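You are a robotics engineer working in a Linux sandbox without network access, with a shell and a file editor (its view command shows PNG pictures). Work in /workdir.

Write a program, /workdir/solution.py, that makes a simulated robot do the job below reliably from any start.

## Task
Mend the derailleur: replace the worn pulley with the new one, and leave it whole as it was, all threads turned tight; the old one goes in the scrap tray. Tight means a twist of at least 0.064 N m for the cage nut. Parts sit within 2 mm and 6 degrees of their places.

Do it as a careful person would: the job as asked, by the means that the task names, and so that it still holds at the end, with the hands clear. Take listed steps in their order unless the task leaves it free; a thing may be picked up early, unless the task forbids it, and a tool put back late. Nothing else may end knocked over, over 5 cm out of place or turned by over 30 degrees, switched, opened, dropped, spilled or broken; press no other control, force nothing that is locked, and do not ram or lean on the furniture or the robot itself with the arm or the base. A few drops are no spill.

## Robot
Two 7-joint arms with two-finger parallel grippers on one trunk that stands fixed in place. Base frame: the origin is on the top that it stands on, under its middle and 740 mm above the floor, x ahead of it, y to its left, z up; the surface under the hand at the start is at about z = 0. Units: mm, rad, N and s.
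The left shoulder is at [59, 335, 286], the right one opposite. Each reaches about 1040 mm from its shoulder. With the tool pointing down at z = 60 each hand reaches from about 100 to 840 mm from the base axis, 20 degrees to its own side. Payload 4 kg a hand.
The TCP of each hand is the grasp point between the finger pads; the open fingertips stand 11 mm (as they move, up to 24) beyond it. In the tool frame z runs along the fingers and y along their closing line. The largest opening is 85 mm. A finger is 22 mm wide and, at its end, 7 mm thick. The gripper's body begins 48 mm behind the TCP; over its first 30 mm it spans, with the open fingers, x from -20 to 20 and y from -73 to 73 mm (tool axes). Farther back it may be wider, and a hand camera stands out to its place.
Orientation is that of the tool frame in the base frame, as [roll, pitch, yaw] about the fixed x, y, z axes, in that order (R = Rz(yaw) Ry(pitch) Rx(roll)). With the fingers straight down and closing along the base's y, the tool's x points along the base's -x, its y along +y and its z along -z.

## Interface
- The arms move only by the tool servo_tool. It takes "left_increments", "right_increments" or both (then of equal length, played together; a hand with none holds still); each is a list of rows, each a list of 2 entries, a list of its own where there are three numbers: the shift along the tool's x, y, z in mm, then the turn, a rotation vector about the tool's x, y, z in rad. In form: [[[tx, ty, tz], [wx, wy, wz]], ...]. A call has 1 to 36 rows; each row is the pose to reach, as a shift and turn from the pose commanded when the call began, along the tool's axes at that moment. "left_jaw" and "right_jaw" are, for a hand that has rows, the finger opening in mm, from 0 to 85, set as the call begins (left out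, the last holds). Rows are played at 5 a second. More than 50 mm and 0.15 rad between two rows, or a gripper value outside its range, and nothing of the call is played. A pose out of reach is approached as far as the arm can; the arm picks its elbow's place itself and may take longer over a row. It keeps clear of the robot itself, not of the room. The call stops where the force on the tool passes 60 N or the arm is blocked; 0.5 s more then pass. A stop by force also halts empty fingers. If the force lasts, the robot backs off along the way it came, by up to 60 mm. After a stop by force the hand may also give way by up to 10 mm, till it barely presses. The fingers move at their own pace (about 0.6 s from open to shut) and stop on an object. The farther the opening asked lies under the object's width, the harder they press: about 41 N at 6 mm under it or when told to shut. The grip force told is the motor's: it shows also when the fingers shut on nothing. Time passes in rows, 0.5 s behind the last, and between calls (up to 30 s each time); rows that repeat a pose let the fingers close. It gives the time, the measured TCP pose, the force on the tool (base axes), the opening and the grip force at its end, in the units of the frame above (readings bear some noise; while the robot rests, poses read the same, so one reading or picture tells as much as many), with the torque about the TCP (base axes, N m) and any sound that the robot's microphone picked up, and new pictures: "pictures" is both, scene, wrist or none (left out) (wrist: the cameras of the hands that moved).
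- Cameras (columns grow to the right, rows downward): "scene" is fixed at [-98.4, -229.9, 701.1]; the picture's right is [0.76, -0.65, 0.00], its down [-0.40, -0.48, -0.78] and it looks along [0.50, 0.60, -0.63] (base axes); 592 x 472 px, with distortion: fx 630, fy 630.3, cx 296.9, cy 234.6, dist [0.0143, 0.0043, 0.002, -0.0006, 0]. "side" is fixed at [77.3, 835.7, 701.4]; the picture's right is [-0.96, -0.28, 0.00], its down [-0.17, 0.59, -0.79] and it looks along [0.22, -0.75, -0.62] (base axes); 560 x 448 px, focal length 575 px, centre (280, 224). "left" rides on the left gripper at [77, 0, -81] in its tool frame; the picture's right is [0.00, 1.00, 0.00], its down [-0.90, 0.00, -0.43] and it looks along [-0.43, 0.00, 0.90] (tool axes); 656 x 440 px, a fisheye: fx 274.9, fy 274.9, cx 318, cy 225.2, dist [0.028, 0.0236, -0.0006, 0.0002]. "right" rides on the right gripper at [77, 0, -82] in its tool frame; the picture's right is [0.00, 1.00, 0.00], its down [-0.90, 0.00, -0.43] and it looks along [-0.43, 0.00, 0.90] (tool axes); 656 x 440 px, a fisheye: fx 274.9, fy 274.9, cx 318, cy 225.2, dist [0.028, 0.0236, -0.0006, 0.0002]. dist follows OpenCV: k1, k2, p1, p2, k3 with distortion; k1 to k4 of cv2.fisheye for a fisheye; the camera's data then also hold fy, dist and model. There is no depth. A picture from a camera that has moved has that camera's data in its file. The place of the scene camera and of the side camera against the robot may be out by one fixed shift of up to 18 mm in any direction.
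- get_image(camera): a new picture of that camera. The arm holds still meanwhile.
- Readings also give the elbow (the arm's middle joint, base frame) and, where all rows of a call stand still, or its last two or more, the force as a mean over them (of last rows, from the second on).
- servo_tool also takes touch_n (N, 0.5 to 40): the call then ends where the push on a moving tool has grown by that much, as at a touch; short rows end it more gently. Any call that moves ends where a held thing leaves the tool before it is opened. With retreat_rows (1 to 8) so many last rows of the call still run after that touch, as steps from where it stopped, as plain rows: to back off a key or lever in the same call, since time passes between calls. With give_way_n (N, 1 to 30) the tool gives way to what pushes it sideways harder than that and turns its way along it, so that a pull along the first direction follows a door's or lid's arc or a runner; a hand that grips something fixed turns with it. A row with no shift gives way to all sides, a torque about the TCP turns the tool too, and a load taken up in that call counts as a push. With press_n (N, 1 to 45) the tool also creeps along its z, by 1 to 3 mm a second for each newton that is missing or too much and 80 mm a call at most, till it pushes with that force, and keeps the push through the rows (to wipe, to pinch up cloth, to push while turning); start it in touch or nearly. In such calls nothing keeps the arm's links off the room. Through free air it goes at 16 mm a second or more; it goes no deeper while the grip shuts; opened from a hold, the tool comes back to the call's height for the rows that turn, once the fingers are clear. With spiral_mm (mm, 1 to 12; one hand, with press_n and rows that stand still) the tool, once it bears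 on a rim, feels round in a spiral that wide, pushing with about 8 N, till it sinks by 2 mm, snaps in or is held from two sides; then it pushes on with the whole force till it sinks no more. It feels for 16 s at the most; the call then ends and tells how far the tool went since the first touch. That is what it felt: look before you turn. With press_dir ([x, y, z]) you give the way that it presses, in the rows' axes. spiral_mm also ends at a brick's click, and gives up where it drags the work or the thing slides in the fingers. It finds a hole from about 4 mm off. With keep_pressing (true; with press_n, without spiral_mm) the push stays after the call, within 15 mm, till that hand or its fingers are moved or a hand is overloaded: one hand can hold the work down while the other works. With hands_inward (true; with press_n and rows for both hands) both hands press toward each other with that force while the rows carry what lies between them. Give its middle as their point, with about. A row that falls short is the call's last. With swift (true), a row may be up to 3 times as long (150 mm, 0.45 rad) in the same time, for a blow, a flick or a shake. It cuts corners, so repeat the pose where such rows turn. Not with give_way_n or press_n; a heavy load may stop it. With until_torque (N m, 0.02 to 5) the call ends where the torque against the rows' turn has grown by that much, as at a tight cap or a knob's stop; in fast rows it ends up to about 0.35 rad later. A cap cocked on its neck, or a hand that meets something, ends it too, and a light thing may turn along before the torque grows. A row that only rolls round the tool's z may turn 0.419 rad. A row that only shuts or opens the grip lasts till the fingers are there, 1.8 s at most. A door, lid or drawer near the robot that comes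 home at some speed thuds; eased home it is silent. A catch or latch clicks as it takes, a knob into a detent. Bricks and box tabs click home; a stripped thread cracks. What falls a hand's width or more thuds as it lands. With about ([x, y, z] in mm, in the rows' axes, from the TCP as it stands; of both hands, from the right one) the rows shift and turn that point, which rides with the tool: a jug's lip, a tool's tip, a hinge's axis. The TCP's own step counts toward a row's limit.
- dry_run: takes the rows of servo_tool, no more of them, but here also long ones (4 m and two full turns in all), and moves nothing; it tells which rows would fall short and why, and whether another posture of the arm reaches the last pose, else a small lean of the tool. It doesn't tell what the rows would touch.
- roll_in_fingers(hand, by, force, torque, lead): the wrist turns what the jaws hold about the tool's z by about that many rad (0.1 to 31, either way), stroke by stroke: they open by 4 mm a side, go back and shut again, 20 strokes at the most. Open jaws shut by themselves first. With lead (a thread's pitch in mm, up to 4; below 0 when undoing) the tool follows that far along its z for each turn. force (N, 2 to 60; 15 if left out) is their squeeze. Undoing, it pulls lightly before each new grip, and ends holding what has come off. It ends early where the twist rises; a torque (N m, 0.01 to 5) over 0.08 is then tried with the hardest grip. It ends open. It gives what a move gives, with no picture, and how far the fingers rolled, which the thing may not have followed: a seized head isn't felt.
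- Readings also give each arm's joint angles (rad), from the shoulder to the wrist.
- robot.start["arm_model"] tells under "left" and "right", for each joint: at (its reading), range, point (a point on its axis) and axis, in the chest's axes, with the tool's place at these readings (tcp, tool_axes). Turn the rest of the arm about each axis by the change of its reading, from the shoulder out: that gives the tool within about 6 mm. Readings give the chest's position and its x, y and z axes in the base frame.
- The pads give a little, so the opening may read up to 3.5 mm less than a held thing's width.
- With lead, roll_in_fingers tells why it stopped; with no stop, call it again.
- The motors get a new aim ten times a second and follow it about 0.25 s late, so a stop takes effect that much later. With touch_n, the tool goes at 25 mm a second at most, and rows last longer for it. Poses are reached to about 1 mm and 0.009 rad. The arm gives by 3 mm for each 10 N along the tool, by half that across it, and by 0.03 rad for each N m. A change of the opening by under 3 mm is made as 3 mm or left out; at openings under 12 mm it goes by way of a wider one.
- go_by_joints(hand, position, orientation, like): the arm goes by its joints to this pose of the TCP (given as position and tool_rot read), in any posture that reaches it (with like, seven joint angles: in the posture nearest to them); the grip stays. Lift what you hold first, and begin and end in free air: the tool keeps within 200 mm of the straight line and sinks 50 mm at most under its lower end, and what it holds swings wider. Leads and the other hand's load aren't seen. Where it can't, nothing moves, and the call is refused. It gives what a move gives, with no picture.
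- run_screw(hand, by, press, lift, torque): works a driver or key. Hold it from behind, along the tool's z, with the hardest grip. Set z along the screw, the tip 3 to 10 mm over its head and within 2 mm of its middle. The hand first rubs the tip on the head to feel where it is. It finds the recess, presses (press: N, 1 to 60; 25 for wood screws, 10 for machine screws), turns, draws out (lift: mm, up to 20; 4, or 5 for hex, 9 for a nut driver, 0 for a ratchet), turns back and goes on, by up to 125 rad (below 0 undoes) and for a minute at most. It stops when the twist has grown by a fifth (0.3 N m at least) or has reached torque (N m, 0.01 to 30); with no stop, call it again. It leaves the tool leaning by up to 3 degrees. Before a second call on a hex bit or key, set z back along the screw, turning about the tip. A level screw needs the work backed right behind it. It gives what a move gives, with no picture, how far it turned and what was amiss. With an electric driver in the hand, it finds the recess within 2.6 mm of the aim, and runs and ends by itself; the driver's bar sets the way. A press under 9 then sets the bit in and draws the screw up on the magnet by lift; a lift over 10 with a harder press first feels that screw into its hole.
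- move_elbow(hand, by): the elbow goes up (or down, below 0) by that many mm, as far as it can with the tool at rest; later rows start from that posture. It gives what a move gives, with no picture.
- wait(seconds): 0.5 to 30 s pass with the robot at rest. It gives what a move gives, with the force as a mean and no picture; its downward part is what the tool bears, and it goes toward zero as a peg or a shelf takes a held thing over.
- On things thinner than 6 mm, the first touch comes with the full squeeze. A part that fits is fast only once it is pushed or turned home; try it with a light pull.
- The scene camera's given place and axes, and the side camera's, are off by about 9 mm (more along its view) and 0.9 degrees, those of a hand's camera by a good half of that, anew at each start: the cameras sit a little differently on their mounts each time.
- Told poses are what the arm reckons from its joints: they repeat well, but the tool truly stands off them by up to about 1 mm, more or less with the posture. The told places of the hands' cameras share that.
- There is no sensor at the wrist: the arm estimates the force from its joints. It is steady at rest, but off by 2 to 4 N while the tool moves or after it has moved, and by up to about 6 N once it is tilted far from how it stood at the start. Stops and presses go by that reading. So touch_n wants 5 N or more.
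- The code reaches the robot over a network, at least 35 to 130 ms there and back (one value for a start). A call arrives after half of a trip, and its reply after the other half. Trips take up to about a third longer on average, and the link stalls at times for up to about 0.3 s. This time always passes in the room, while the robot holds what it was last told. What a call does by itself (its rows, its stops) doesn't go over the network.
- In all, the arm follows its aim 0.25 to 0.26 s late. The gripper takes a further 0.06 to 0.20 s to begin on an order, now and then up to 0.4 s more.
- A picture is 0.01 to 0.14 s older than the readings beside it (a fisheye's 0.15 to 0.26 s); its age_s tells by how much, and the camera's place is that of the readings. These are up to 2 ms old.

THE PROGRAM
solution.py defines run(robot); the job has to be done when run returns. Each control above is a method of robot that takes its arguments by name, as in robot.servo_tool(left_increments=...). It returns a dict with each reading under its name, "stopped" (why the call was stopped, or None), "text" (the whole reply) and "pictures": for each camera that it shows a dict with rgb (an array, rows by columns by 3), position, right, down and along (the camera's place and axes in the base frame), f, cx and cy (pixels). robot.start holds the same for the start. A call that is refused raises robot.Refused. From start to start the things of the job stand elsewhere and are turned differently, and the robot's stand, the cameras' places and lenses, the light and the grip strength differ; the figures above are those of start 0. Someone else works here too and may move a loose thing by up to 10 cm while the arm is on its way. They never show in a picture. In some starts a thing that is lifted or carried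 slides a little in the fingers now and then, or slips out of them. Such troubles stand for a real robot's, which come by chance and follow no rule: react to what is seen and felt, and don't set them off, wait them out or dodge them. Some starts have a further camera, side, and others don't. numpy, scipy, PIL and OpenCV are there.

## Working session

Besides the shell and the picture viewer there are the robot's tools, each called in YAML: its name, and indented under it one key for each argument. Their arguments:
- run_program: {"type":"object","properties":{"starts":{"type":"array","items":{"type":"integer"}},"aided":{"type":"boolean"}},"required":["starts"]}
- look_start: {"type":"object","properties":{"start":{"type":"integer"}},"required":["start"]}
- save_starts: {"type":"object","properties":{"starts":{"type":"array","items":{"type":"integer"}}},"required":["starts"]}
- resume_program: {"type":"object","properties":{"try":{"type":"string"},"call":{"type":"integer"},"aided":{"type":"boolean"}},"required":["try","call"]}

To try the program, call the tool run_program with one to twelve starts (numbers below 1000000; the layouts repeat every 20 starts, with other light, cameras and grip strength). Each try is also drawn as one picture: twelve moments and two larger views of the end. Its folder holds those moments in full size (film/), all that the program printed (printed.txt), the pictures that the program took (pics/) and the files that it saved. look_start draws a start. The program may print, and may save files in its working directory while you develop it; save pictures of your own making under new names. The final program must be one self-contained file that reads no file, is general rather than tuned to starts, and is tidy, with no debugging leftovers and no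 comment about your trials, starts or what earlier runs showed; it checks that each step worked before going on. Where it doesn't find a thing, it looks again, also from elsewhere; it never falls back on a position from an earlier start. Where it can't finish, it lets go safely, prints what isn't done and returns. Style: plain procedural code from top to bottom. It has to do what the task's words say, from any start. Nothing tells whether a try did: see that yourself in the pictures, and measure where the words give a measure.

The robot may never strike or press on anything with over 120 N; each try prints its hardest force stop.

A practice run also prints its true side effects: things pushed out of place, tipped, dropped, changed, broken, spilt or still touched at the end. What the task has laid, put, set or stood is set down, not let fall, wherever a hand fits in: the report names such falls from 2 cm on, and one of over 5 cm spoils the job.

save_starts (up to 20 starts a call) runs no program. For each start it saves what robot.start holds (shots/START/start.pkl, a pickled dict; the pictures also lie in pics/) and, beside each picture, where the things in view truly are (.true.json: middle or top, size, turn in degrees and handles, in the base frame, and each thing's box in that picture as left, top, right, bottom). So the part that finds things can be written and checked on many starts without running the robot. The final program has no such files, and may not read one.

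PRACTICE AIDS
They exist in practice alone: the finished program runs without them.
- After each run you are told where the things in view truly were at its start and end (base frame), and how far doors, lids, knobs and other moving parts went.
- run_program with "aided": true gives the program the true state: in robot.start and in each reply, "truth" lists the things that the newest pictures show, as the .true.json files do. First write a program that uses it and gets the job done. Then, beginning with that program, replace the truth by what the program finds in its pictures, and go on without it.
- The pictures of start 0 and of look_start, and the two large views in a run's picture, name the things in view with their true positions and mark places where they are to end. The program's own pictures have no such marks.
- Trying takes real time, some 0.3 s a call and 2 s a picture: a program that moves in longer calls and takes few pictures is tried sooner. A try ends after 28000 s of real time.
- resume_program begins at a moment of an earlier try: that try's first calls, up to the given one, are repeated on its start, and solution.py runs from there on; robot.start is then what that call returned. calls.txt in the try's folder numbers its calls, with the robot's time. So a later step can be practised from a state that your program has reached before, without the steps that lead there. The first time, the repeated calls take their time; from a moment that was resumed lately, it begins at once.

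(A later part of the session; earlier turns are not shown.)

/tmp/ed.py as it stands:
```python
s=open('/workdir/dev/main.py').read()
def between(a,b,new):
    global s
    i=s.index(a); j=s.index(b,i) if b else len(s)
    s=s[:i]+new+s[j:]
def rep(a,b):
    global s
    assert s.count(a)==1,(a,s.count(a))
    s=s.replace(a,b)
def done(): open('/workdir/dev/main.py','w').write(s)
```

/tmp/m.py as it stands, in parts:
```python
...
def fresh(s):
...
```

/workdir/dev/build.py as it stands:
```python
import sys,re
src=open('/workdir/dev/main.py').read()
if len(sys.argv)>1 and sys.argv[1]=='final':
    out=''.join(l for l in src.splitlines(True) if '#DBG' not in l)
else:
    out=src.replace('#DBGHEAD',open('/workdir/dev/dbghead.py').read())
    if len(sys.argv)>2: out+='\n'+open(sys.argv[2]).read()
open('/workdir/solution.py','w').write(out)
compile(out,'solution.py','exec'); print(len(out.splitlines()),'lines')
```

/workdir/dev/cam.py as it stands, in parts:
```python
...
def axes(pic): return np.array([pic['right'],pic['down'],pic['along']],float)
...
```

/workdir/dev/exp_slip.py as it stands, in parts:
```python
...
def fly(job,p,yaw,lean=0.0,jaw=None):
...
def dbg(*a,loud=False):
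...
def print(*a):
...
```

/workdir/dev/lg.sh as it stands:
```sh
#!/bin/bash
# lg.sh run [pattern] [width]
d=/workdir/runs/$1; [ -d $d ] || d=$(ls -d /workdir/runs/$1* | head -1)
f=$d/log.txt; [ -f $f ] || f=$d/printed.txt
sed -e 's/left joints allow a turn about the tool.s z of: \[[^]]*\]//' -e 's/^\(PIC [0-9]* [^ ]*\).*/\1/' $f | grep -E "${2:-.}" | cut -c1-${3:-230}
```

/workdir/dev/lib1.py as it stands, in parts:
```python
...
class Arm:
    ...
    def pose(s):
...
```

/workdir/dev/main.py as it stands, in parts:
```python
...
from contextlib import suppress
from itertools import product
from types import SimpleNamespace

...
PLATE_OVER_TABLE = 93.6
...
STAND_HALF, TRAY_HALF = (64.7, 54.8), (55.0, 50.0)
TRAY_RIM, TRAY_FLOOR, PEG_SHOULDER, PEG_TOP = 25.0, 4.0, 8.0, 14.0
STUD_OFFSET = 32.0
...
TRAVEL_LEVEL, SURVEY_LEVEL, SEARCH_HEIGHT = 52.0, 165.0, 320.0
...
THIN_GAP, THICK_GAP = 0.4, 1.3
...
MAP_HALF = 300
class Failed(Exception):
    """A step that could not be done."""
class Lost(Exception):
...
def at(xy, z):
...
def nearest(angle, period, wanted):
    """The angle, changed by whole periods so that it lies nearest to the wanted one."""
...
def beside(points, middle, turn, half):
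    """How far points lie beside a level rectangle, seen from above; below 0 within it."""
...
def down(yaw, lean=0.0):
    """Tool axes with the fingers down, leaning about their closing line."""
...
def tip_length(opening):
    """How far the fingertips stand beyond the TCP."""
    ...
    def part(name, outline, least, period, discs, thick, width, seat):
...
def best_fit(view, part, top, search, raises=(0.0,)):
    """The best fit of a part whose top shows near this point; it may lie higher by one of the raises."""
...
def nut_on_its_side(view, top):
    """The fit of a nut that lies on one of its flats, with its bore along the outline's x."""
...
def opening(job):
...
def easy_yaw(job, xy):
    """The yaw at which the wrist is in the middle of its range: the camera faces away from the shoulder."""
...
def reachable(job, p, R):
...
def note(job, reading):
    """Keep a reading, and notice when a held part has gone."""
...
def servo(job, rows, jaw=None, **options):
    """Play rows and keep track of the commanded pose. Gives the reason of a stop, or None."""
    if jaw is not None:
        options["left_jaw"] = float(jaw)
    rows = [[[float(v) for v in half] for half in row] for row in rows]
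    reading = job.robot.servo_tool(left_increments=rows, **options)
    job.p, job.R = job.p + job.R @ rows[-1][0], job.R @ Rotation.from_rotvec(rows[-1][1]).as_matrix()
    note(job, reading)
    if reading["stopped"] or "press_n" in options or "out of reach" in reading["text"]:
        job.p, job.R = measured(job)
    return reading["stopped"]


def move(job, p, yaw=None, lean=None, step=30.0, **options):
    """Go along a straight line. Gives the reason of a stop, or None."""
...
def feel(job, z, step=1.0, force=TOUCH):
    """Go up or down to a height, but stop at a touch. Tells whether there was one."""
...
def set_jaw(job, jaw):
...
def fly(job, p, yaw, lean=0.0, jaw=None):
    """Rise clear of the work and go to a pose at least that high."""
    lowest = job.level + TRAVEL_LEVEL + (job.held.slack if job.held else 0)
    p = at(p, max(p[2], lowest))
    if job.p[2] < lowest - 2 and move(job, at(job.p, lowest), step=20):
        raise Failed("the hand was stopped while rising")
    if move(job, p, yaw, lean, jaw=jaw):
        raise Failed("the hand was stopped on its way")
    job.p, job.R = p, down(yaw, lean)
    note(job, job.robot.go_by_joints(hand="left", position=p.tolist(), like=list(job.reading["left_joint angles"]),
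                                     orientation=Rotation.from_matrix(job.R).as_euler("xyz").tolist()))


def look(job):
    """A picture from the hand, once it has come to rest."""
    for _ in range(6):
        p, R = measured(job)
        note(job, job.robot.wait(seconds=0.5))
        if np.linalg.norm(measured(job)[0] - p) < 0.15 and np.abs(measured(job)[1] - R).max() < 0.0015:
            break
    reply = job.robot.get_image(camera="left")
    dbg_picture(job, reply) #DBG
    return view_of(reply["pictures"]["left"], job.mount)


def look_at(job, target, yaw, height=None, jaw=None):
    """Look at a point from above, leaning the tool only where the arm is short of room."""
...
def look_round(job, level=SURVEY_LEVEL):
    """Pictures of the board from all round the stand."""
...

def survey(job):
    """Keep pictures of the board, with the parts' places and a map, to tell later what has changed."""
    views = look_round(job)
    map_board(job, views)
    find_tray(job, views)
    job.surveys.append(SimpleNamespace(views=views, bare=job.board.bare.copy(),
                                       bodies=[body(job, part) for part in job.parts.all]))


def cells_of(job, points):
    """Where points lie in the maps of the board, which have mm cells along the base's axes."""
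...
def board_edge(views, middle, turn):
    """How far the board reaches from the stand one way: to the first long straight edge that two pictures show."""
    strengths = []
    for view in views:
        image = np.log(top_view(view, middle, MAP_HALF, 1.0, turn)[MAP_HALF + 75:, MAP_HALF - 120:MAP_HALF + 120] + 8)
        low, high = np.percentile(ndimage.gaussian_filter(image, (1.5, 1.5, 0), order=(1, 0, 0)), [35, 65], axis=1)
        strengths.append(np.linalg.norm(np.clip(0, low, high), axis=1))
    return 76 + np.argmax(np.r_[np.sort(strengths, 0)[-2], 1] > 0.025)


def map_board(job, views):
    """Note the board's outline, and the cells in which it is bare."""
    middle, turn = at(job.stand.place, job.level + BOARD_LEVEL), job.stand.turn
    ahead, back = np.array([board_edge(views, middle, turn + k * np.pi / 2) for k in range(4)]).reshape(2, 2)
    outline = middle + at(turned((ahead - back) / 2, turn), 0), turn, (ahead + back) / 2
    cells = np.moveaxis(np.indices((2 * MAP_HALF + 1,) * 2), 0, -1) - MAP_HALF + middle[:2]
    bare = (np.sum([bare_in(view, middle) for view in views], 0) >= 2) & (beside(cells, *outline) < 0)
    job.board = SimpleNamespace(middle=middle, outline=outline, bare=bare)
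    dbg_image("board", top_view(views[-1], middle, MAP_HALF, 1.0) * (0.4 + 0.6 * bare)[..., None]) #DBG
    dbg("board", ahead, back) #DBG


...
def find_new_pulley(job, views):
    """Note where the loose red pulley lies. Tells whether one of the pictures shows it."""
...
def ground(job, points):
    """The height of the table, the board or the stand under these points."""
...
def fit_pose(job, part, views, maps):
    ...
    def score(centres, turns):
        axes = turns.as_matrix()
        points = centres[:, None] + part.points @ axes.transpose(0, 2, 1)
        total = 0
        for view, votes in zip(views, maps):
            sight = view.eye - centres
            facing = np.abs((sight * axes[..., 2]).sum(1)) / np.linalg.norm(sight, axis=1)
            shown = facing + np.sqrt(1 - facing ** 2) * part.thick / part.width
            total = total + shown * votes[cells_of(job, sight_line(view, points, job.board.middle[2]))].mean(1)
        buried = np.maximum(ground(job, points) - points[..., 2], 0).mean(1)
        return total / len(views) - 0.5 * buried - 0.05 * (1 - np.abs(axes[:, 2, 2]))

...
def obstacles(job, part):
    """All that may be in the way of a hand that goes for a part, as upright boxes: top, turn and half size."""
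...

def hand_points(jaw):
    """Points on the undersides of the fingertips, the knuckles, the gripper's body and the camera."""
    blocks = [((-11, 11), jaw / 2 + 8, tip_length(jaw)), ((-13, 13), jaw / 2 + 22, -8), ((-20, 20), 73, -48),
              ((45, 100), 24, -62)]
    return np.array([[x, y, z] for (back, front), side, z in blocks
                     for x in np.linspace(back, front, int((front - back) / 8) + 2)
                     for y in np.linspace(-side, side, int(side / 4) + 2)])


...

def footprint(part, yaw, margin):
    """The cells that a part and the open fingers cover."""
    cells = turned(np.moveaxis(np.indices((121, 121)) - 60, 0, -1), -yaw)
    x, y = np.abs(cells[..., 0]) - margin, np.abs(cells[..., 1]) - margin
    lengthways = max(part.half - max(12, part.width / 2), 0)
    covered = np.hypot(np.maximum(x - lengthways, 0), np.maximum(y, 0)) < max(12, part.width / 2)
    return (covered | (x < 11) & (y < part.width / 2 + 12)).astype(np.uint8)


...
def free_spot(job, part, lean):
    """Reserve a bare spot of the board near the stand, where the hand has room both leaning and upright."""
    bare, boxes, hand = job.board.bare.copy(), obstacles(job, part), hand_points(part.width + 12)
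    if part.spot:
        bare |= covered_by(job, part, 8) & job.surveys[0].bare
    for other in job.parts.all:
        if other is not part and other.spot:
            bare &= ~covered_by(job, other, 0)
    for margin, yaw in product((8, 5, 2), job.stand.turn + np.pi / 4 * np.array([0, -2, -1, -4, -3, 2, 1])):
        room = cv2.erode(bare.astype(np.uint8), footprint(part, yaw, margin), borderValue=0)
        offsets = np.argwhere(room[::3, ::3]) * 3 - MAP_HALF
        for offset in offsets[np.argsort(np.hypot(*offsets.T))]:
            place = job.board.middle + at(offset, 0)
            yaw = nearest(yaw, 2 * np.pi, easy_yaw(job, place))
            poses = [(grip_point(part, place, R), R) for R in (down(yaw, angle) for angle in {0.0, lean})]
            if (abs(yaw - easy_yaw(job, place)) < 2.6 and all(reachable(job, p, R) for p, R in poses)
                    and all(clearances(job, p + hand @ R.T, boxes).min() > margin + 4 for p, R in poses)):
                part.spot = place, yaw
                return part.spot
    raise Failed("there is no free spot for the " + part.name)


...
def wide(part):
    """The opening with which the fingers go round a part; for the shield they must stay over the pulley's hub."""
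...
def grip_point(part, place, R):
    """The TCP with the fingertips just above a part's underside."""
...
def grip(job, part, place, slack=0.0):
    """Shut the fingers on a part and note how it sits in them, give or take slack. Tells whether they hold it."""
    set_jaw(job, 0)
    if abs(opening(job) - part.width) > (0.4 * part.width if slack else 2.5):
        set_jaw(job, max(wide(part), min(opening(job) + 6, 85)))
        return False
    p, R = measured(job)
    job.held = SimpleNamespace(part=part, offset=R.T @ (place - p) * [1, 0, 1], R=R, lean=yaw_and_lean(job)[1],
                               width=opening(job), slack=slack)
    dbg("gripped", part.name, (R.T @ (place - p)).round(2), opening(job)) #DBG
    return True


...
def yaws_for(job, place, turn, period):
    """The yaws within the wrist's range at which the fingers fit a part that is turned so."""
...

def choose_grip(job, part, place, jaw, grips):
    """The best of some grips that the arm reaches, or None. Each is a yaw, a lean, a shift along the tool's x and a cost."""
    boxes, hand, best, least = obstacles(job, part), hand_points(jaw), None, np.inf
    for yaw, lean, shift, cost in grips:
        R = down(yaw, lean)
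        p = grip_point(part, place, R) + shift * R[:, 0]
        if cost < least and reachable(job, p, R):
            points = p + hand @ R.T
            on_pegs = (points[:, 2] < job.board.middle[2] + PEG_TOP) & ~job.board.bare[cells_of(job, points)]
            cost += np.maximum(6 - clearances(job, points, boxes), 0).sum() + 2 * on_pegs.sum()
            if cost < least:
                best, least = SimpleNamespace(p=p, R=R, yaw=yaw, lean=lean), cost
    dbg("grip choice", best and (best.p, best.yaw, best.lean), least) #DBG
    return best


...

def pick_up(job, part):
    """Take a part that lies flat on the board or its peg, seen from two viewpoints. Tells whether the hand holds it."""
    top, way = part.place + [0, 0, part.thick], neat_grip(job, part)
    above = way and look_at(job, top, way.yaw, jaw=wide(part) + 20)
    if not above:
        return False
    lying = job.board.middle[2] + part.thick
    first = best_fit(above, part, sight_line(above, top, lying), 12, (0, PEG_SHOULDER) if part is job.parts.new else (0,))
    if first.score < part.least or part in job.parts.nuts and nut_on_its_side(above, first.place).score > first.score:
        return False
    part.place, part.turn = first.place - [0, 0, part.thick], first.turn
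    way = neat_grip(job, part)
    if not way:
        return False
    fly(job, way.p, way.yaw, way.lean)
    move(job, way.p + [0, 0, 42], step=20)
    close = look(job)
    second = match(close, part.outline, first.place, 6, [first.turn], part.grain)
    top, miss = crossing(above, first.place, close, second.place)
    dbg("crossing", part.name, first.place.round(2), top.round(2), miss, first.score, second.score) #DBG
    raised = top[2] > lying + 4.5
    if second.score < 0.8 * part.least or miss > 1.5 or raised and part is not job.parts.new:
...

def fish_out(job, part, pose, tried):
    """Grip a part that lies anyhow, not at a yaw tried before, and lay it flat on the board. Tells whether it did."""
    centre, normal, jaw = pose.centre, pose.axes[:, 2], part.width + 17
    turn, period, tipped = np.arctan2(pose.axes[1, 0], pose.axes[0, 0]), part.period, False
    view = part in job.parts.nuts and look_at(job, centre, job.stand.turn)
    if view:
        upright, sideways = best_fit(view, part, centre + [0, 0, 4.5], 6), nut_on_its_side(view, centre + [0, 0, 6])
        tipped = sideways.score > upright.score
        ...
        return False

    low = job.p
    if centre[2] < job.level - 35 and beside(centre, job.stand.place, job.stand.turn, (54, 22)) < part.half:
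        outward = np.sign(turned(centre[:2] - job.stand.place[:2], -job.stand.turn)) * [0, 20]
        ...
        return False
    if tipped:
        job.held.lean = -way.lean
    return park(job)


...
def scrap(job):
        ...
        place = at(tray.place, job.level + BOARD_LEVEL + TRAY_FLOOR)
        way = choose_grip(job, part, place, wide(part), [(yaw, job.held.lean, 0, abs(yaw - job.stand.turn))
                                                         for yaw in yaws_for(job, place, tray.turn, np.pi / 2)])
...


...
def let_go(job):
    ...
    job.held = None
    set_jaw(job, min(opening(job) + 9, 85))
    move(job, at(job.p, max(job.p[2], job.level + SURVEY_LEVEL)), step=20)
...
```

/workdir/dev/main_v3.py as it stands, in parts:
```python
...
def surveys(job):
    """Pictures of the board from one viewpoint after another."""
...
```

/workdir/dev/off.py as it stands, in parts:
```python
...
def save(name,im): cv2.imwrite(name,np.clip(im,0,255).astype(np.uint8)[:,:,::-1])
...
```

View /tmp/o.png

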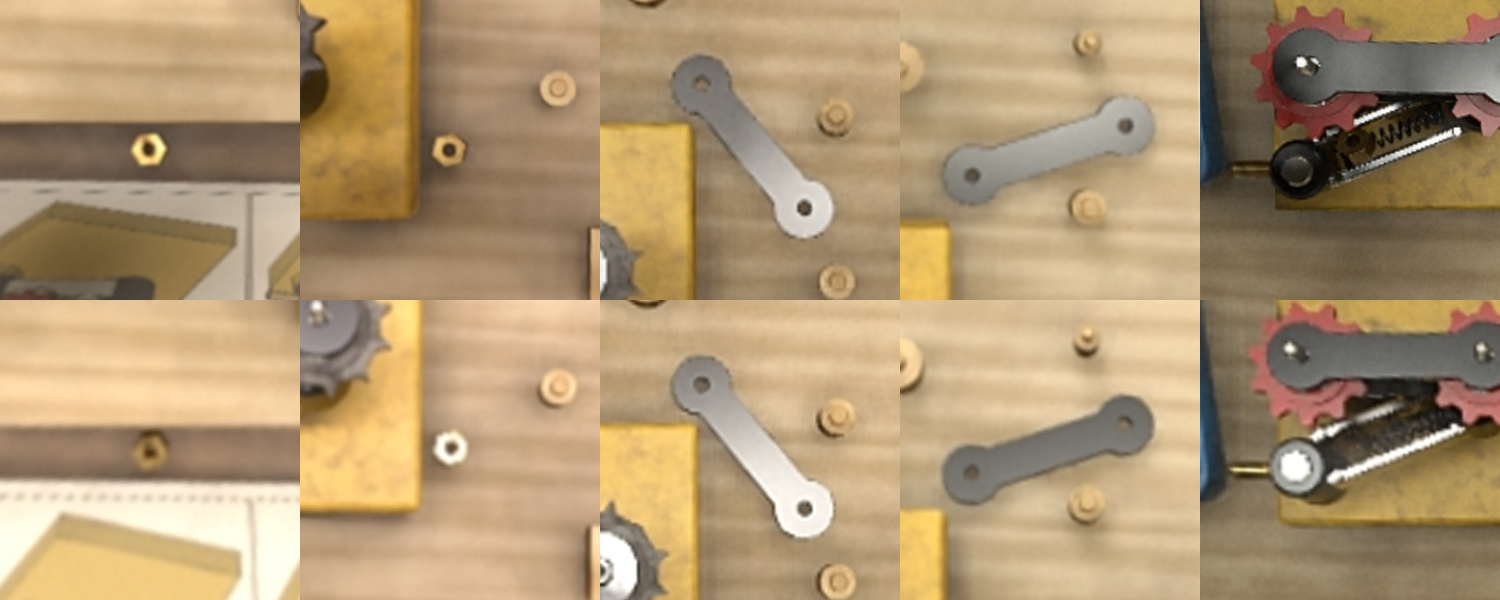

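```bash
cd /workdir; dev/lg.sh 018_start43 . 330 | grep -B8 -m1 Traceback | grep -v PIC; dev/lg.sh 018_start43 'grip choice' | tail -14 | cut -c1-120; tail -3 runs/018_start43/calls.txt | cut -c1-250; dev/lg.sh 018_start41 'put on|spiral|turned|in hand|park |scrap |ground|redness|board' 110 | grep '##' | tr '\n' ';' | sed 's/## //g' | cut -c1-3000
```

```text
  818.3 rt742 handle/handle/set_jaw p[348.9 425.8  58. ] e[ 0.  -0.1 -0. ] F[0.9, 0.3, -0.2] Tz-0.31 w20.7/0.2 
  819.9 rt743 handle/handle/search_for/search_for/look_round/look_at/fly/fly/move p[348.5 425.9 146.3] e[-0.4  0.   0.5] F[2.2, -0.2, -1.0] Tz-0.35 w20.7/0.1 
  822.7 rt745 handle/handle/search_for/search_for/look_round/look_at/fly/fly/move p[312.6 198.5 258.7] e[-0.4 -0.8 -0.1] F[0.4, 0.7, 0.0] Tz-0.18 w85.2/0.0 
  823.9 rt745 handle/handle/search_for/search_for/look_round/look_at/fly/fly p[312.9 199.3 258.5] e[-0.1 -0.  -0.3] F[0.5, 0.2, -1.1] Tz-0.17 w85.2/0.0 
  826.9 rt747 handle/handle/search_for/search_for/look_round/look_at/fly/fly/move p[203.5 329.5 258.8] e[-0.2 -0.4  0. ] F[0.9, 1.1, -2.1] Tz-0.15 w85.2/0.2 
Not finished: Refused('it found no way there; nothing moved')
Not done: take off the first cage nut, take off the second cage nut, take off the cage plate, take off the dust shield, scrap the worn pulley, fit the new pulley, fit the dust shield, fit the cage plate, fit the first cage nut, fit the second cage nut
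Traceback (most recent call last):
## grip choice (array([340.657, 435.254,  33.306]), np.float64(-1.2609820336399447), 0.25) 41.44031605911295
## grip choice (array([347.419, 431.781,  34.661]), np.float64(-2.319020048023451), 0) 47.697732103840764
## grip choice (array([341.04 , 435.242,  34.63 ]), np.float64(-1.2690790834714825), 0.25) 81.15092853073025
## grip choice (array([347.18 , 431.548,  34.661]), np.float64(-2.313894424303743), 0) 88.8332884675317
## grip choice (array([341.148, 435.599,  33.306]), np.float64(-1.296812621937592), 0.25) 118.16965499060952
## grip choice (array([347.456, 431.809,  35.689]), np.float64(-2.2682419203842983), 0) 124.73471353629458
## grip choice (array([348.732, 426.107,  35.116]), np.float64(-3.3552839183121668), 0.5) 149.10668235771547
## grip choice (array([340.836, 435.172,  33.306]), np.float64(-1.2589824924935236), 0.25) 161.9260185521275
## grip choice (array([347.778, 431.774,  37.083]), np.float64(-2.3560943953862807), 0) 169.60669602924312
## grip choice (array([348.488, 426.003,  35.116]), np.float64(-3.4170851879662587), 0.5) 198.29323623350643
## grip choice (array([341.134, 435.051,  33.306]), np.float64(-1.276532718794041), 0.25) 201.78845651732922
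## grip choice (array([347.539, 431.733,  36.345]), np.float64(-2.2950251177998426), 0) 206.6938429291019
## grip choice (array([348.792, 425.949,  35.116]), np.float64(-0.23666265509741446), -0.5) 233.26112111652517
623 835.0 s get_image
624 835.8 s servo_tool
625 836.6 s servo_tool
board [219 128] [218 158];board [219 128] [218 158];park first cage nut [406.898 149.386  10.564] 6.729838802566551;ground -0.6458441019312531;park first cage nut [406.898 149.386  10.564] -0.8451833812837464;board [219 128] [217 158];park second cage nut [256.881  50.474  10.564] 1.0987123295044086;ground -0.7458441019312545;park second cage nut [256.881  50.474  10.564] -0.7466554052541099;board [219 129] [217 158];park cage plate [340.593 200.23   10.564] -0.7002291182091156;board [219 129] [218 157];park dust shield [294.978 139.605  10.564] -0.6991150640217043;board [218 129] [218 157];park worn pulley [274.165 199.57   10.564] 6.9935722819883885;ground -0.6916779553275347;scrap -0.3905265101820561;board [219 129] [218 157];ground -10.245445572227922;in hand new pulley [-0.4  -0.58] 0.6787990853387837;park new pulley [276.963 199.739  10.564] 0.4366627642780756;ground -0.7502833757023737;in hand new pulley [ 0.88 -0.09] 0.7321819168111264;put on new pulley -0.14992426774362855;board [219 129] [218 157];ground -0.7939875233297755;in hand dust shield [ 0.57 -0.18] 0.6417044659255031;park dust shield [277.359 139.745  10.564] -2.22509417120456;ground -0.8939875233297698;in hand dust shield [-0.61 -0.07] 0.6310884119533012;put on dust shield 0.2070559757976298;board [218 129] [218 157];ground -0.7481466865411903;in hand cage plate [2.02 0.  ] 0.7284962869065926;park cage plate [340.223 199.738  10.564] -0.8920982279284004;ground -0.7481466865411903;in hand cage plate [-0.44  0.05] 0.7137567233855855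;put on cage plate 0.0519165383762612;board [218 129] [218 157];ground -0.7458441019312545;in hand first cage nut [0.74 0.43] 0.512634510691885;park first cage nut [406.21  145.533  10.564] 0.334218744571956;ground -0.5458441019312517;in hand first cage nut [0.03 0.24] 0.4877050441967366;put on first cage nut 0.25463726139851417;turned 39.30059712495228;turned 39.33559712495228;board [219 129] [218 157];ground -1.0458441019312517;park second cage nut [406.122 145.879  10.564] 1.2999818317189167;ground -0.8458441019312488;in hand second cage nut [0.47 0.31] 0.5485159950241466;put on second cage nut -0.14582663067471913;turned 13.914784288669647;turned 21.908784288669647;turned 29.902784288669647;turned 37.89678428866965;turned 39.25778428866965;turned 39.27478428866965;redness 0.20099255;
```

```bash
cd /workdir; dev/lg.sh 018_start41 . 330 | grep -A12 'put on second' | cut -c1-330 | sed 's/handle\///g'; cat > /tmp/edit5.py <<'E'
exec(open('/tmp/ed.py').read())
rep("from itertools import product\n","from functools import lru_cache\nfrom itertools import product\n")
rep("PEG_TOP = 25.0, 4.0, 8.0, 14.0","PEG_TOP = 25.0, 4.0, 8.0, 13.0")
between('''    job.p, job.R = p, down(yaw, lean)
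    note(job, job.robot.go_by_joints''',"def look(job):",'''    with suppress(job.robot.Refused):
        reading = job.robot.go_by_joints(hand="left", position=p.tolist(), like=list(job.reading["left_joint angles"]),
                                         orientation=Rotation.from_matrix(down(yaw, lean)).as_euler("xyz").tolist())
        job.p, job.R = p, down(yaw, lean)
        note(job, reading)


''')
rep('''"""Rise clear of the work and go to a pose at least that high."""''','''"""Rise clear of the work and go to a pose at least that high. The last step clears what the rows left over."""''')
rep('options["left_jaw"] = float(jaw)','options["left_jaw"] = float(min(jaw, 85))')
rep("min(opening(job) + 6, 85)","opening(job) + 6")
rep("set_jaw(job, min(opening(job) + 9, 85))","set_jaw(job, opening(job) + 9)")
rep("return 76 + np.argmax","return 77 + np.argmax")
rep("job.board = SimpleNamespace(middle=middle, outline=outline, bare=bare)","job.board = SimpleNamespace(middle=middle, outline=outline, cells=cells, bare=bare)")
rep('''        return total / len(views) - 0.5 * buried - 0.05 * (1 - np.abs(axes[:, 2, 2]))''',
'''        afar = np.maximum(beside(centres, *job.board.outline) - 30, 0)
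        return total / len(views) - 0.5 * buried - 0.005 * afar - 0.05 * (1 - np.abs(axes[:, 2, 2]))''')
between("def hand_points(jaw):","def footprint(",'''def relief(job, part, place):
    """The map's heights for a hand that goes to a place: small patches are pegs, and beyond the board things may rise."""
    beyond, board = beside(job.board.cells, *job.board.outline), job.board.middle[2]
    foot = max(17, beside(place, *job.board.outline) + 7)
    heights = np.where(beyond < 0, board, job.level - PLATE_OVER_TABLE + 1.3 * np.maximum(beyond - foot, 0))
    labels = ndimage.label(~job.surveys[0].bare)[0]
    heights[ndimage.binary_erosion((np.bincount(labels.ravel()) < 1500)[labels], iterations=2)] = board + PEG_TOP
    for box in obstacles(job, part):
        heights = np.maximum(heights, box[0][2] * (beside(job.board.cells, *box) < 0))
    return heights.astype(np.float32)


def widened(heights, margin):
    return cv2.dilate(heights, cv2.getStructuringElement(cv2.MORPH_ELLIPSE, (2 * margin + 1,) * 2))


@lru_cache
def hand_points(width, jaw):
    """Points of the fingers as they shut from jaw to width, and of the knuckles, the gripper's body and the camera."""
    blocks = [(-11, 11, width / 2, jaw / 2 + 7 + up / 3, tip_length(width) - up) for up in range(0, 31, 5)]
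    blocks += [(-13, 13, width / 2, jaw / 2 + 22, -8), (-20, 20, 0, 73, -48), (45, 100, 0, 24, -62)]
    return np.array([[x, side * y, z] for back, front, inner, outer, z in blocks for side in (1, -1)
                     for x in np.linspace(back, front, int((front - back) / (2 if z > 0 else 5)) + 2)
                     for y in np.linspace(inner, outer, int((outer - inner) / 5) + 2)])


def rises(job, maps, p, R, width, jaw):
    """How much higher than this pose the hand has to stay, by each of some maps of heights."""
    points = p + hand_points(width, jaw) @ R.T
    cells = cells_of(job, points)
    return np.array([max((heights[cells] - points[:, 2]).max(), 0) for heights in maps])


''')
between("    bare, boxes, hand = job.board.bare.copy()","    if part.spot:",'''    bare, heights = job.board.bare.copy(), relief(job, part, job.board.middle)
''')
between("        room = cv2.erode(bare.astype","    raise Failed(\"there is no free spot",'''        room = cv2.erode(bare.astype(np.uint8), footprint(part, yaw, margin), borderValue=0)
        offsets, maps = np.argwhere(room[::3, ::3]) * 3 - MAP_HALF, [widened(heights, margin + 3)]
        for offset in offsets[np.argsort(np.hypot(*offsets.T))]:
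            place = job.board.middle + at(offset, 0)
            yaw = nearest(yaw, 2 * np.pi, easy_yaw(job, place))
            poses = [(grip_point(part, place + [0, 0, 11 * abs(angle)], down(yaw, angle)), down(yaw, angle))
                     for angle in {0.0, lean}]
            if (abs(yaw - easy_yaw(job, place)) < 2.6 and all(reachable(job, p, R) for p, R in poses)
                    and not any(rises(job, maps, p, R, part.width, wide(part))[0] for p, R in poses)):
                part.spot = place, yaw
                return part.spot
''')
between("def choose_grip(job, part, place, jaw, grips):","def pick_up(",'''def choose_grip(job, part, grips):
    """The grip in reach whose pads get best at the part, also with some mm to spare, or None.

    Each grip is a place, a yaw, a lean, a shift along the tool's x, an opening and a cost of its own.
    """
    heights = relief(job, part, grips[0][0])
    maps, best, least = [widened(heights, margin) for margin in (1, 4, 8)], None, np.inf
    for place, yaw, lean, shift, jaw, cost in sorted(grips, key=lambda grip: grip[-1]):
        if cost >= least:
            break
        R = down(yaw, lean)
        p = grip_point(part, place, R) + shift * R[:, 0]
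        if reachable(job, p, R):
            heads = part.thick / 2 - part.gap - rises(job, maps, p, R, part.width, jaw)
            on_pads = np.minimum(heads * np.cos(lean), 11 - np.abs(shift + heads * np.sin(lean)))
            losses = np.maximum(min(part.thick / 2 - part.gap, 3) - on_pads, 0)
            cost += 15 * losses[0] + 5 * min(losses[1], 4) + 2 * min(losses[2], 4)
            if cost < least:
                best, least = SimpleNamespace(place=place, p=p, R=R, yaw=yaw, lean=lean, jaw=jaw), cost
    dbg("grip choice", best and (best.p, round(best.yaw, 2), best.lean, best.jaw), least) #DBG
    return best


def neat_grip(job, part):
    """How to take a part that lies flat. The tool leans only where the arm is short of room, and never for a nut."""
    leans = [0.0] if part in job.parts.nuts else np.arange(0, 0.61, 0.05)
    return choose_grip(job, part, [(part.place, yaw, lean, 0, wide(part), 100 * lean + abs(yaw - job.stand.turn))
                                   for lean, yaw in product(leans, yaws_for(job, part.place, part.turn, part.period))])


''')
between("def fish_out(job, part, pose, tried):","    low = job.p\n    if centre[2] <",'''def look_closer(job, part, pose):
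    """Better the pose of a part that lies level, and tell a nut on its side from one that stands."""
    pose.turn, pose.exact, pose.tipped = np.arctan2(pose.axes[1, 0], pose.axes[0, 0]), False, False
    view = look_at(job, pose.centre, job.stand.turn, job.level + TRAVEL_LEVEL + 15)
    if view:
        fits = [best_fit(view, part, pose.centre + [0, 0, part.thick / 2], 6)]
        fits += [nut_on_its_side(view, pose.centre + [0, 0, 6])] if part in job.parts.nuts else []
        seen = max(fits, key=lambda fit: fit.score)
        if seen.score > 1.15 * part.least:
            pose.centre, pose.turn = at(seen.place, pose.centre[2]), seen.turn
            pose.exact, pose.tipped = True, seen is not fits[0]
    if part in job.parts.nuts:
        pose.axes = np.eye(3)


def rough_grips(job, part, pose, place, tried):
    """The grips for a part that lies anyhow. A nut on its side wants a strong lean, to be turned upright by."""
    is_plate, is_nut = part is job.parts.plate, part in job.parts.nuts
    turn, period = (pose.turn, np.pi) if is_plate or pose.tipped else (job.stand.turn, None)
    places = [place + along * pose.axes[:, 0] for along in ((0, -6, 6, -12, 12) if is_plate else (0,))]
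    grips = []
    for spot, yaw in product(places, yaws_for(job, place, turn, period)):
        cost = (30 * abs(down(yaw)[:, 1] @ pose.axes[:, 2]) + np.linalg.norm(spot - place) / 2
                + (4 * abs(np.sin(3 * (yaw - pose.turn))) if is_nut and not pose.tipped else 0)
                + 30 * sum(abs(np.sin(yaw - way.yaw)) < 0.2 and np.linalg.norm((spot - way.place)[:2]) < 5 for way in tried))
        grips += [(spot, yaw, lean, shift, part.width + spare,
                   cost + 40 * abs(abs(lean) - 0.5 * pose.tipped) + abs(shift) + (spare < 10) * (4 if pose.exact else 15))
                  for lean, shift, spare in product(np.arange(-4, 5) / 8, np.arange(-4, 5) * 2.0, (17, 8))]
    return grips


def fish_out(job, part, pose, tried):
    """Grip a part that lies anyhow, in a way not tried before, and lay it flat on the board. Tells whether it did."""
    look_closer(job, part, pose)
    centre = pose.centre
    floor = max([ground(job, centre)] + [box[0][2] for box in obstacles(job, part)
                                         if beside(centre, *box) < 0 and box[0][2] < centre[2] + 3])
    place = at(centre, max(floor, centre[2] - part.thick / 2 - 2))
    way = choose_grip(job, part, rough_grips(job, part, pose, place, tried))
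    if not way:
        return False
    deeper = (2, 7, -2)[len(tried) % 3]
    tried.append(way)
    fly(job, way.p, way.yaw, way.lean, way.jaw)
    tips = tip_length(part.width) * np.cos(way.lean) + 11 * abs(np.sin(way.lean))
    if feel(job, max(way.p[2] - deeper, floor + tips + THIN_GAP), step=4):
        move(job, job.p + [0, 0, tip_length(part.width) - tip_length(way.jaw)])
    if not grip(job, part, at(centre, job.p[2] - tips), slack=min(part.half, 35)):
        return False

''')
rep("    if tipped:\n","    if pose.tipped:\n")
rep("R.T @ (place - p) * [1, 0, 1]","R.T @ (place - p) * [1, 0, 1]")
between("        way = choose_grip(job, part, place, wide(part), [","        if not way:\n            break",'''        way = choose_grip(job, part, [(place, yaw, job.held.lean, 0, wide(part), abs(yaw - job.stand.turn))
                                      for yaw in yaws_for(job, place, tray.turn, np.pi / 2)])
''')
rep('''    for _ in range(6):
        note(job, job.robot.roll_in_fingers''','''    for _ in range(10):
        note(job, job.robot.roll_in_fingers''')
rep('''            map_board(job, views)
            free_spot(job, job.parts.plate, 0.0)
''','''            keep_survey(job, views)
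            free_spot(job, job.parts.plate, 0.0)
''')
rep('''def survey(job):
    """Keep pictures of the board, with the parts' places and a map, to tell later what has changed."""
    views = look_round(job)
''','''def keep_survey(job, views):
    """Keep pictures of the board, with the parts' places and a map, to tell later what has changed."""
''')
rep("    survey(job)\n    dbg_check","    keep_survey(job, look_round(job))\n    dbg_check")
done()
E
python3 /tmp/edit5.py && python3 dev/build.py final && python3 dev/names.py
```

```text
## put on second cage nut -0.14582663067471913
  1751.9 rt2187 put_on/screw_down/set_jaw p[363.8  17.8 124.4] e[0. 0. 0.] F[1.2, -0.7, -0.1] Tz0.05 w12.0/41.8 
  1756.0 rt2209 put_on/screw_down/spin p[364.6  18.4 123.7] e[ 0.8  0.6 -0.1] F[-0.7, 1.7, 0.4] Tz0.0 w12.0/42.0 
  1757.1 rt2212 put_on/screw_down/set_jaw p[363.8  17.1 123.8] e[-0.  -0.7 -0. ] F[-0.4, -1.1, 0.4] Tz0.05 w21.3/0.0 
  1760.6 rt2214 put_on/screw_down/spin p[363.4  16.9 124.1] e[-0.4 -0.9  0.3] F[0.2, -1.5, -0.1] Tz-0.07 w21.3/0.0 
  1761.6 rt2217 put_on/screw_down/set_jaw p[363.4  17.3 124.1] e[-0.4 -0.5  0.3] F[0.4, -3.5, -1.0] Tz-0.08 w12.0/42.2 
  1764.3 rt2232 put_on/screw_down/spin p[363.   18.2 123.8] e[-0.8  0.4  0.5] F[0.0, -1.8, -0.5] Tz0.09 w12.0/41.9  | stopped in row 4 (left hand): the torque grew by the amount asked; the commanded pose is now the measured one
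  1765.4 rt2235 put_on/screw_down/set_jaw p[363.1  18.1 123.7] e[ 0.1 -0.1 -0.1] F[0.9, -2.5, -0.6] Tz0.08 w21.3/0.1 
  1800.3 rt2339 put_on/screw_down p[364.1  18.  122.2] e[ 1.1 -0.2 -1.6] F[1.5, -1.4, 0.0] Tz0.15 w19.3/0.1 fingers rolled: 7.994 | strokes: 4
## turned 13.914784288669647
  1834.9 rt2445 put_on/screw_down p[364.4  18.1 121.5] e[ 0.3  0.1 -0.7] F[0.3, -1.0, -1.2] Tz0.13 w19.3/0.1 fingers rolled: 7.994 | strokes: 4
## turned 21.908784288669647
  1879.1 rt2564 put_on/screw_down p[364.2  18.  120.9] e[-0.2 -0.1 -0.6] F[0.0, -1.1, -0.6] Tz-0.04 w19.3/0.1 fingers rolled: 7.994 | strokes: 4
1215 lines
unused local rectangle x
unused local rectangle y
unused local blueness g
unused local misfit tops
unused local obstacles side
unused local obstacles x
unused local obstacles y
unused local rises cells
unused globals ['run']
long lines [241]
```

```bash
cd /workdir; cat > /tmp/p.py <<'E'
__name__='x'
exec(open('/tmp/m.py').read())
def setup(run,n):
    s0=[s for s in S if s.run==run and s.n==0][0]; job=fresh(s0); job.surveys=[]
    find_new_pulley(job,s0.before); keep_survey(job,s0.before); return job
def plan(job,part,c,turn,tilt=0,tipped=False,exact=True):
    centre=at(job.stand.place,0)+c
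    pose=SimpleNamespace(centre=centre,axes=Rotation.from_euler('ZY',[turn,tilt]).as_matrix(),turn=turn,exact=exact,tipped=tipped)
    floor = max([ground(job, centre)] + [box[0][2] for box in obstacles(job, part) if beside(centre, *box) < 0 and box[0][2] < centre[2] + 3])
    place = at(centre, max(floor, centre[2] - part.thick / 2 - 2)); t=time.time()
    w=choose_grip(job, part, rough_grips(job, part, pose, place, []))
    r=rises(job,[relief(job,part,place)],w.p,w.R,part.width,w.jaw)
    print(part.name[:8],c,'yaw %.0f lean %.2f jaw %.0f'%(np.degrees(w.yaw),w.lean,w.jaw),'tip',(w.p+w.R[:,2]*tip_length(part.width)-centre).round(1),'rise %.1f'%r[0],'%.1fs'%(time.time()-t))
for run in ('11','21'):
    job=setup(run,0); P=job.parts; n=P.nuts[0]
    plan(job,n,(141,-26,4.5),0.6); plan(job,n,(29,77,13.5),0.83); plan(job,n,(29,71,15),0.83,tipped=True); plan(job,n,(-82,85,15),2.1,tipped=True)
    plan(job,n,(-56,-159,15),.3,tipped=True); plan(job,n,(140,18,6),1.4,tipped=True)
    plan(job,P.plate,(-49,87,11),np.radians(-140)); plan(job,P.plate,(-82,105,11),np.radians(-72))
    plan(job,P.worn,(0,-84,22),1.57,0.5,exact=False); plan(job,P.worn,(-8,-34,101),0,0.8,exact=False);plan(job,P.new,(-28,0,35),0)
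    plan(job,P.shield,(15,116,17),0,0.6,exact=False)
    t=time.time(); w=neat_grip(job,P.new); print('new',P.new.place,w.yaw,w.lean,time.time()-t)
for run in ('10','11','12','21','32','33','35'):
    job=setup(run,0); P=job.parts; t=time.time(); out=[]
    for part,lean in ((P.plate,0.),(P.nuts[0],0.),(P.nuts[1],-0.5),(P.shield,0.),(P.worn,0.25)):
        try: place,yaw=free_spot(job,part,lean); out.append('%d,%d/%d'%(*(place-job.board.middle)[:2],np.degrees(yaw)))
        except Failed: out.append('NONE')
    print(run,*out,'%.1fs'%(time.time()-t))
h=relief(job,P.shield,job.board.middle); save('/tmp/o.png',np.repeat(np.sqrt(h)[...,None]*24,3,2))
E
python3 /tmp/p.py
```

```text
first ca (141, -26, 4.5) yaw -180 lean -0.38 jaw 29 tip [ 1.9  0.  -2.3] rise 2.2 0.7s
first ca (29, 77, 13.5) yaw -90 lean 0.00 jaw 29 tip [-0.   8.  -2.5] rise 0.0 0.5s
first ca (29, 71, 15) yaw -132 lean 0.50 jaw 29 tip [-4.7 -5.2 -0.2] rise 19.6 0.5s
first ca (-82, 85, 15) yaw -240 lean -0.38 jaw 29 tip [ 3.8 -6.4 -1.1] rise 0.0 0.5s
first ca (-56, -159, 15) yaw -343 lean -0.25 jaw 20 tip [-7.4 -2.3 -2.1] rise 9.9 0.5s
first ca (140, 18, 6) yaw -280 lean 0.38 jaw 20 tip [ 0.9  5.5 -2.3] rise 12.3 0.5s
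cage pla (-49, 87, 11) yaw -140 lean 0.50 jaw 24 tip [ 9.2  7.7 -0.9] rise 6.5 0.5s
cage pla (-82, 105, 11) yaw -252 lean -0.12 jaw 24 tip [  6.2 -19.    0.1] rise 0.0 0.6s
worn pul (0, -84, 22) yaw -270 lean 0.00 jaw 61 tip [ 0.  -2.  -4.7] rise 0.0 0.5s
worn pul (-8, -34, 101) yaw -180 lean 0.00 jaw 61 tip [ 0.   0.  -4.7] rise 0.0 0.5s
new pull (-28, 0, 35) yaw -180 lean 0.12 jaw 61 tip [-7.9 -0.  -3.5] rise 30.9 0.7s
dust shi (15, 116, 17) yaw 0 lean -0.12 jaw 40 tip [ 7.9  0.  -4.4] rise 0.9 0.7s
new [205.92 280.18  17.66] -3.4243777829877216 0.30000000000000004 0.24808406829833984
first ca (141, -26, 4.5) yaw -360 lean -0.50 jaw 29 tip [-5.3  0.   0.2] rise 1.1 0.7s
first ca (29, 77, 13.5) yaw -90 lean 0.00 jaw 29 tip [ 0.   8.  -2.1] rise 0.0 0.5s
first ca (29, 71, 15) yaw -312 lean -0.50 jaw 29 tip [-4.7 -5.2  0.2] rise 19.6 0.5s
first ca (-82, 85, 15) yaw -240 lean -0.12 jaw 29 tip [ 0.   0.  -3.6] rise 0.1 0.5s
first ca (-56, -159, 15) yaw -343 lean 0.50 jaw 20 tip [ 0.   0.  -3.6] rise 21.1 0.5s
first ca (140, 18, 6) yaw -280 lean 0.38 jaw 20 tip [ 0.9  5.5 -1.9] rise 12.6 0.5s
cage pla (-49, 87, 11) yaw -140 lean 0.38 jaw 24 tip [6.3 5.3 0.9] rise 5.1 0.6s
cage pla (-82, 105, 11) yaw -252 lean 0.00 jaw 24 tip [  6.2 -19.   -0.5] rise 0.0 0.5s
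worn pul (0, -84, 22) yaw -270 lean 0.00 jaw 61 tip [-0.  -2.  -4.7] rise 0.0 0.5s
worn pul (-8, -34, 101) yaw -360 lean 0.00 jaw 61 tip [ 0.   0.  -4.7] rise 0.0 0.5s
new pull (-28, 0, 35) yaw -360 lean 0.12 jaw 61 tip [-7.9  0.  -5.1] rise 1.1 0.7s
dust shi (15, 116, 17) yaw -180 lean 0.25 jaw 40 tip [ 3.9 -0.  -4.4] rise 0.5 0.7s
new [253.38 -73.7   10.06] -1.7284830228958206 0.0 0.24466419219970703
10 99,-84/-89 69,90/-89 -27,152/-89 -87,87/-89 -93,152/-179 1.5s
11 99,-84/-89 42,96/-89 102,96/-179 -54,150/-89 33,144/-179 2.0s
12 99,-84/-89 42,96/-89 -27,153/-89 93,84/-89 -84,150/-89 1.7s
21 99,-87/-90 39,93/-90 -108,0/-90 -87,87/-90 -93,153/-180 1.4s
32 90,-87/-90 75,87/-90 -87,-177/-90 81,0/-180 -81,147/-90 1.8s
33 99,-84/-89 48,96/-89 -87,-171/-89 -30,150/-89 99,-168/-359 1.9s
35 99,-87/-90 42,96/-90 -108,0/-90 -87,87/-90 -93,153/-180 1.5s
```

View /tmp/o.png

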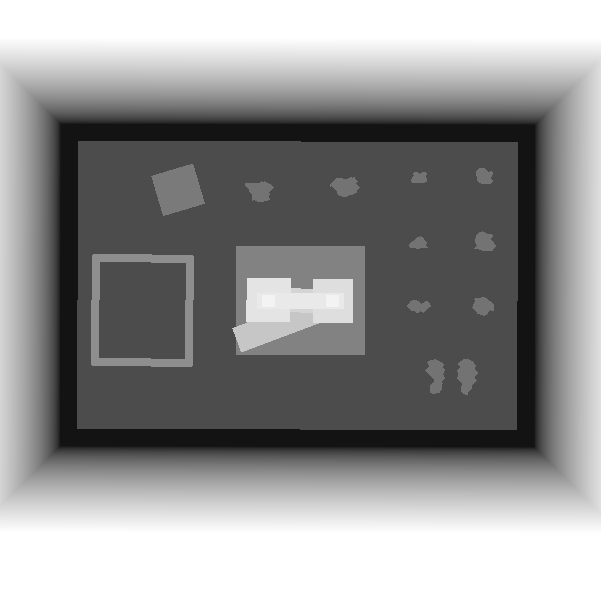

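```bash
cd /workdir; cat > /tmp/edit6.py <<'E'
exec(open('/tmp/ed.py').read())
between("def rough_grips(job, part, pose, place, tried):","def fish_out(",'''def rough_grips(job, part, pose, place, tried):
    """The grips for a part that lies anyhow. A nut on its side is best taken across its corners, with a strong lean."""
    is_plate, grips = part is job.parts.plate, []
    spots = [place + along * pose.axes[:, 0] for along in ((0, -6, 6, -12, 12) if is_plate else (0,))]
    aligned = yaws_for(job, place, pose.turn, part.period if is_plate else np.pi)
    others = [] if is_plate else yaws_for(job, place, job.stand.turn, None)
    for spot, yaw in product(spots, [*aligned, *others]):
        righting = pose.tipped and yaw in aligned
        cost = (30 * abs(down(yaw)[:, 1] @ pose.axes[:, 2]) + np.linalg.norm(spot - place) / 2
                + (25 * (not righting) if pose.tipped else 4 * abs(np.sin(3 * (yaw - pose.turn))) * (part in job.parts.nuts))
                + 30 * sum(abs(np.sin(yaw - way.yaw)) < 0.2 and np.linalg.norm((spot - way.place)[:2]) < 5 for way in tried))
        grips += [(spot, yaw, lean, shift, part.width + spare,
                   cost + 40 * abs(abs(lean) - 0.5 * righting) + abs(shift) + (spare < 10) * (4 if pose.exact else 15))
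                  for lean, shift, spare in product(np.arange(-4, 5) / 8, np.arange(-4, 5) * 2.0, (17, 8))]
    return grips


''')
done()
E
python3 /tmp/edit6.py; python3 /tmp/p.py | head -7; python3 dev/build.py dbg dev/exp_slip.py
```

```text
first ca (141, -26, 4.5) yaw -180 lean -0.38 jaw 29 tip [ 1.9  0.  -2.3] rise 2.2 0.7s
first ca (29, 77, 13.5) yaw -90 lean 0.00 jaw 29 tip [-0.   8.  -2.5] rise 0.0 0.5s
first ca (29, 71, 15) yaw -270 lean 0.00 jaw 29 tip [-0.  6. -4.] rise 0.0 0.7s
first ca (-82, 85, 15) yaw -240 lean -0.38 jaw 29 tip [ 3.8 -6.4 -1.1] rise 0.0 0.5s
first ca (-56, -159, 15) yaw -180 lean 0.12 jaw 29 tip [-6.  -0.  -3.3] rise 0.0 0.5s
first ca (140, 18, 6) yaw -180 lean -0.38 jaw 29 tip [ 3.7  0.  -3.1] rise 2.4 0.7s
cage pla (-49, 87, 11) yaw -140 lean 0.50 jaw 24 tip [ 9.2  7.7 -0.9] rise 6.5 0.5s
1328 lines
```

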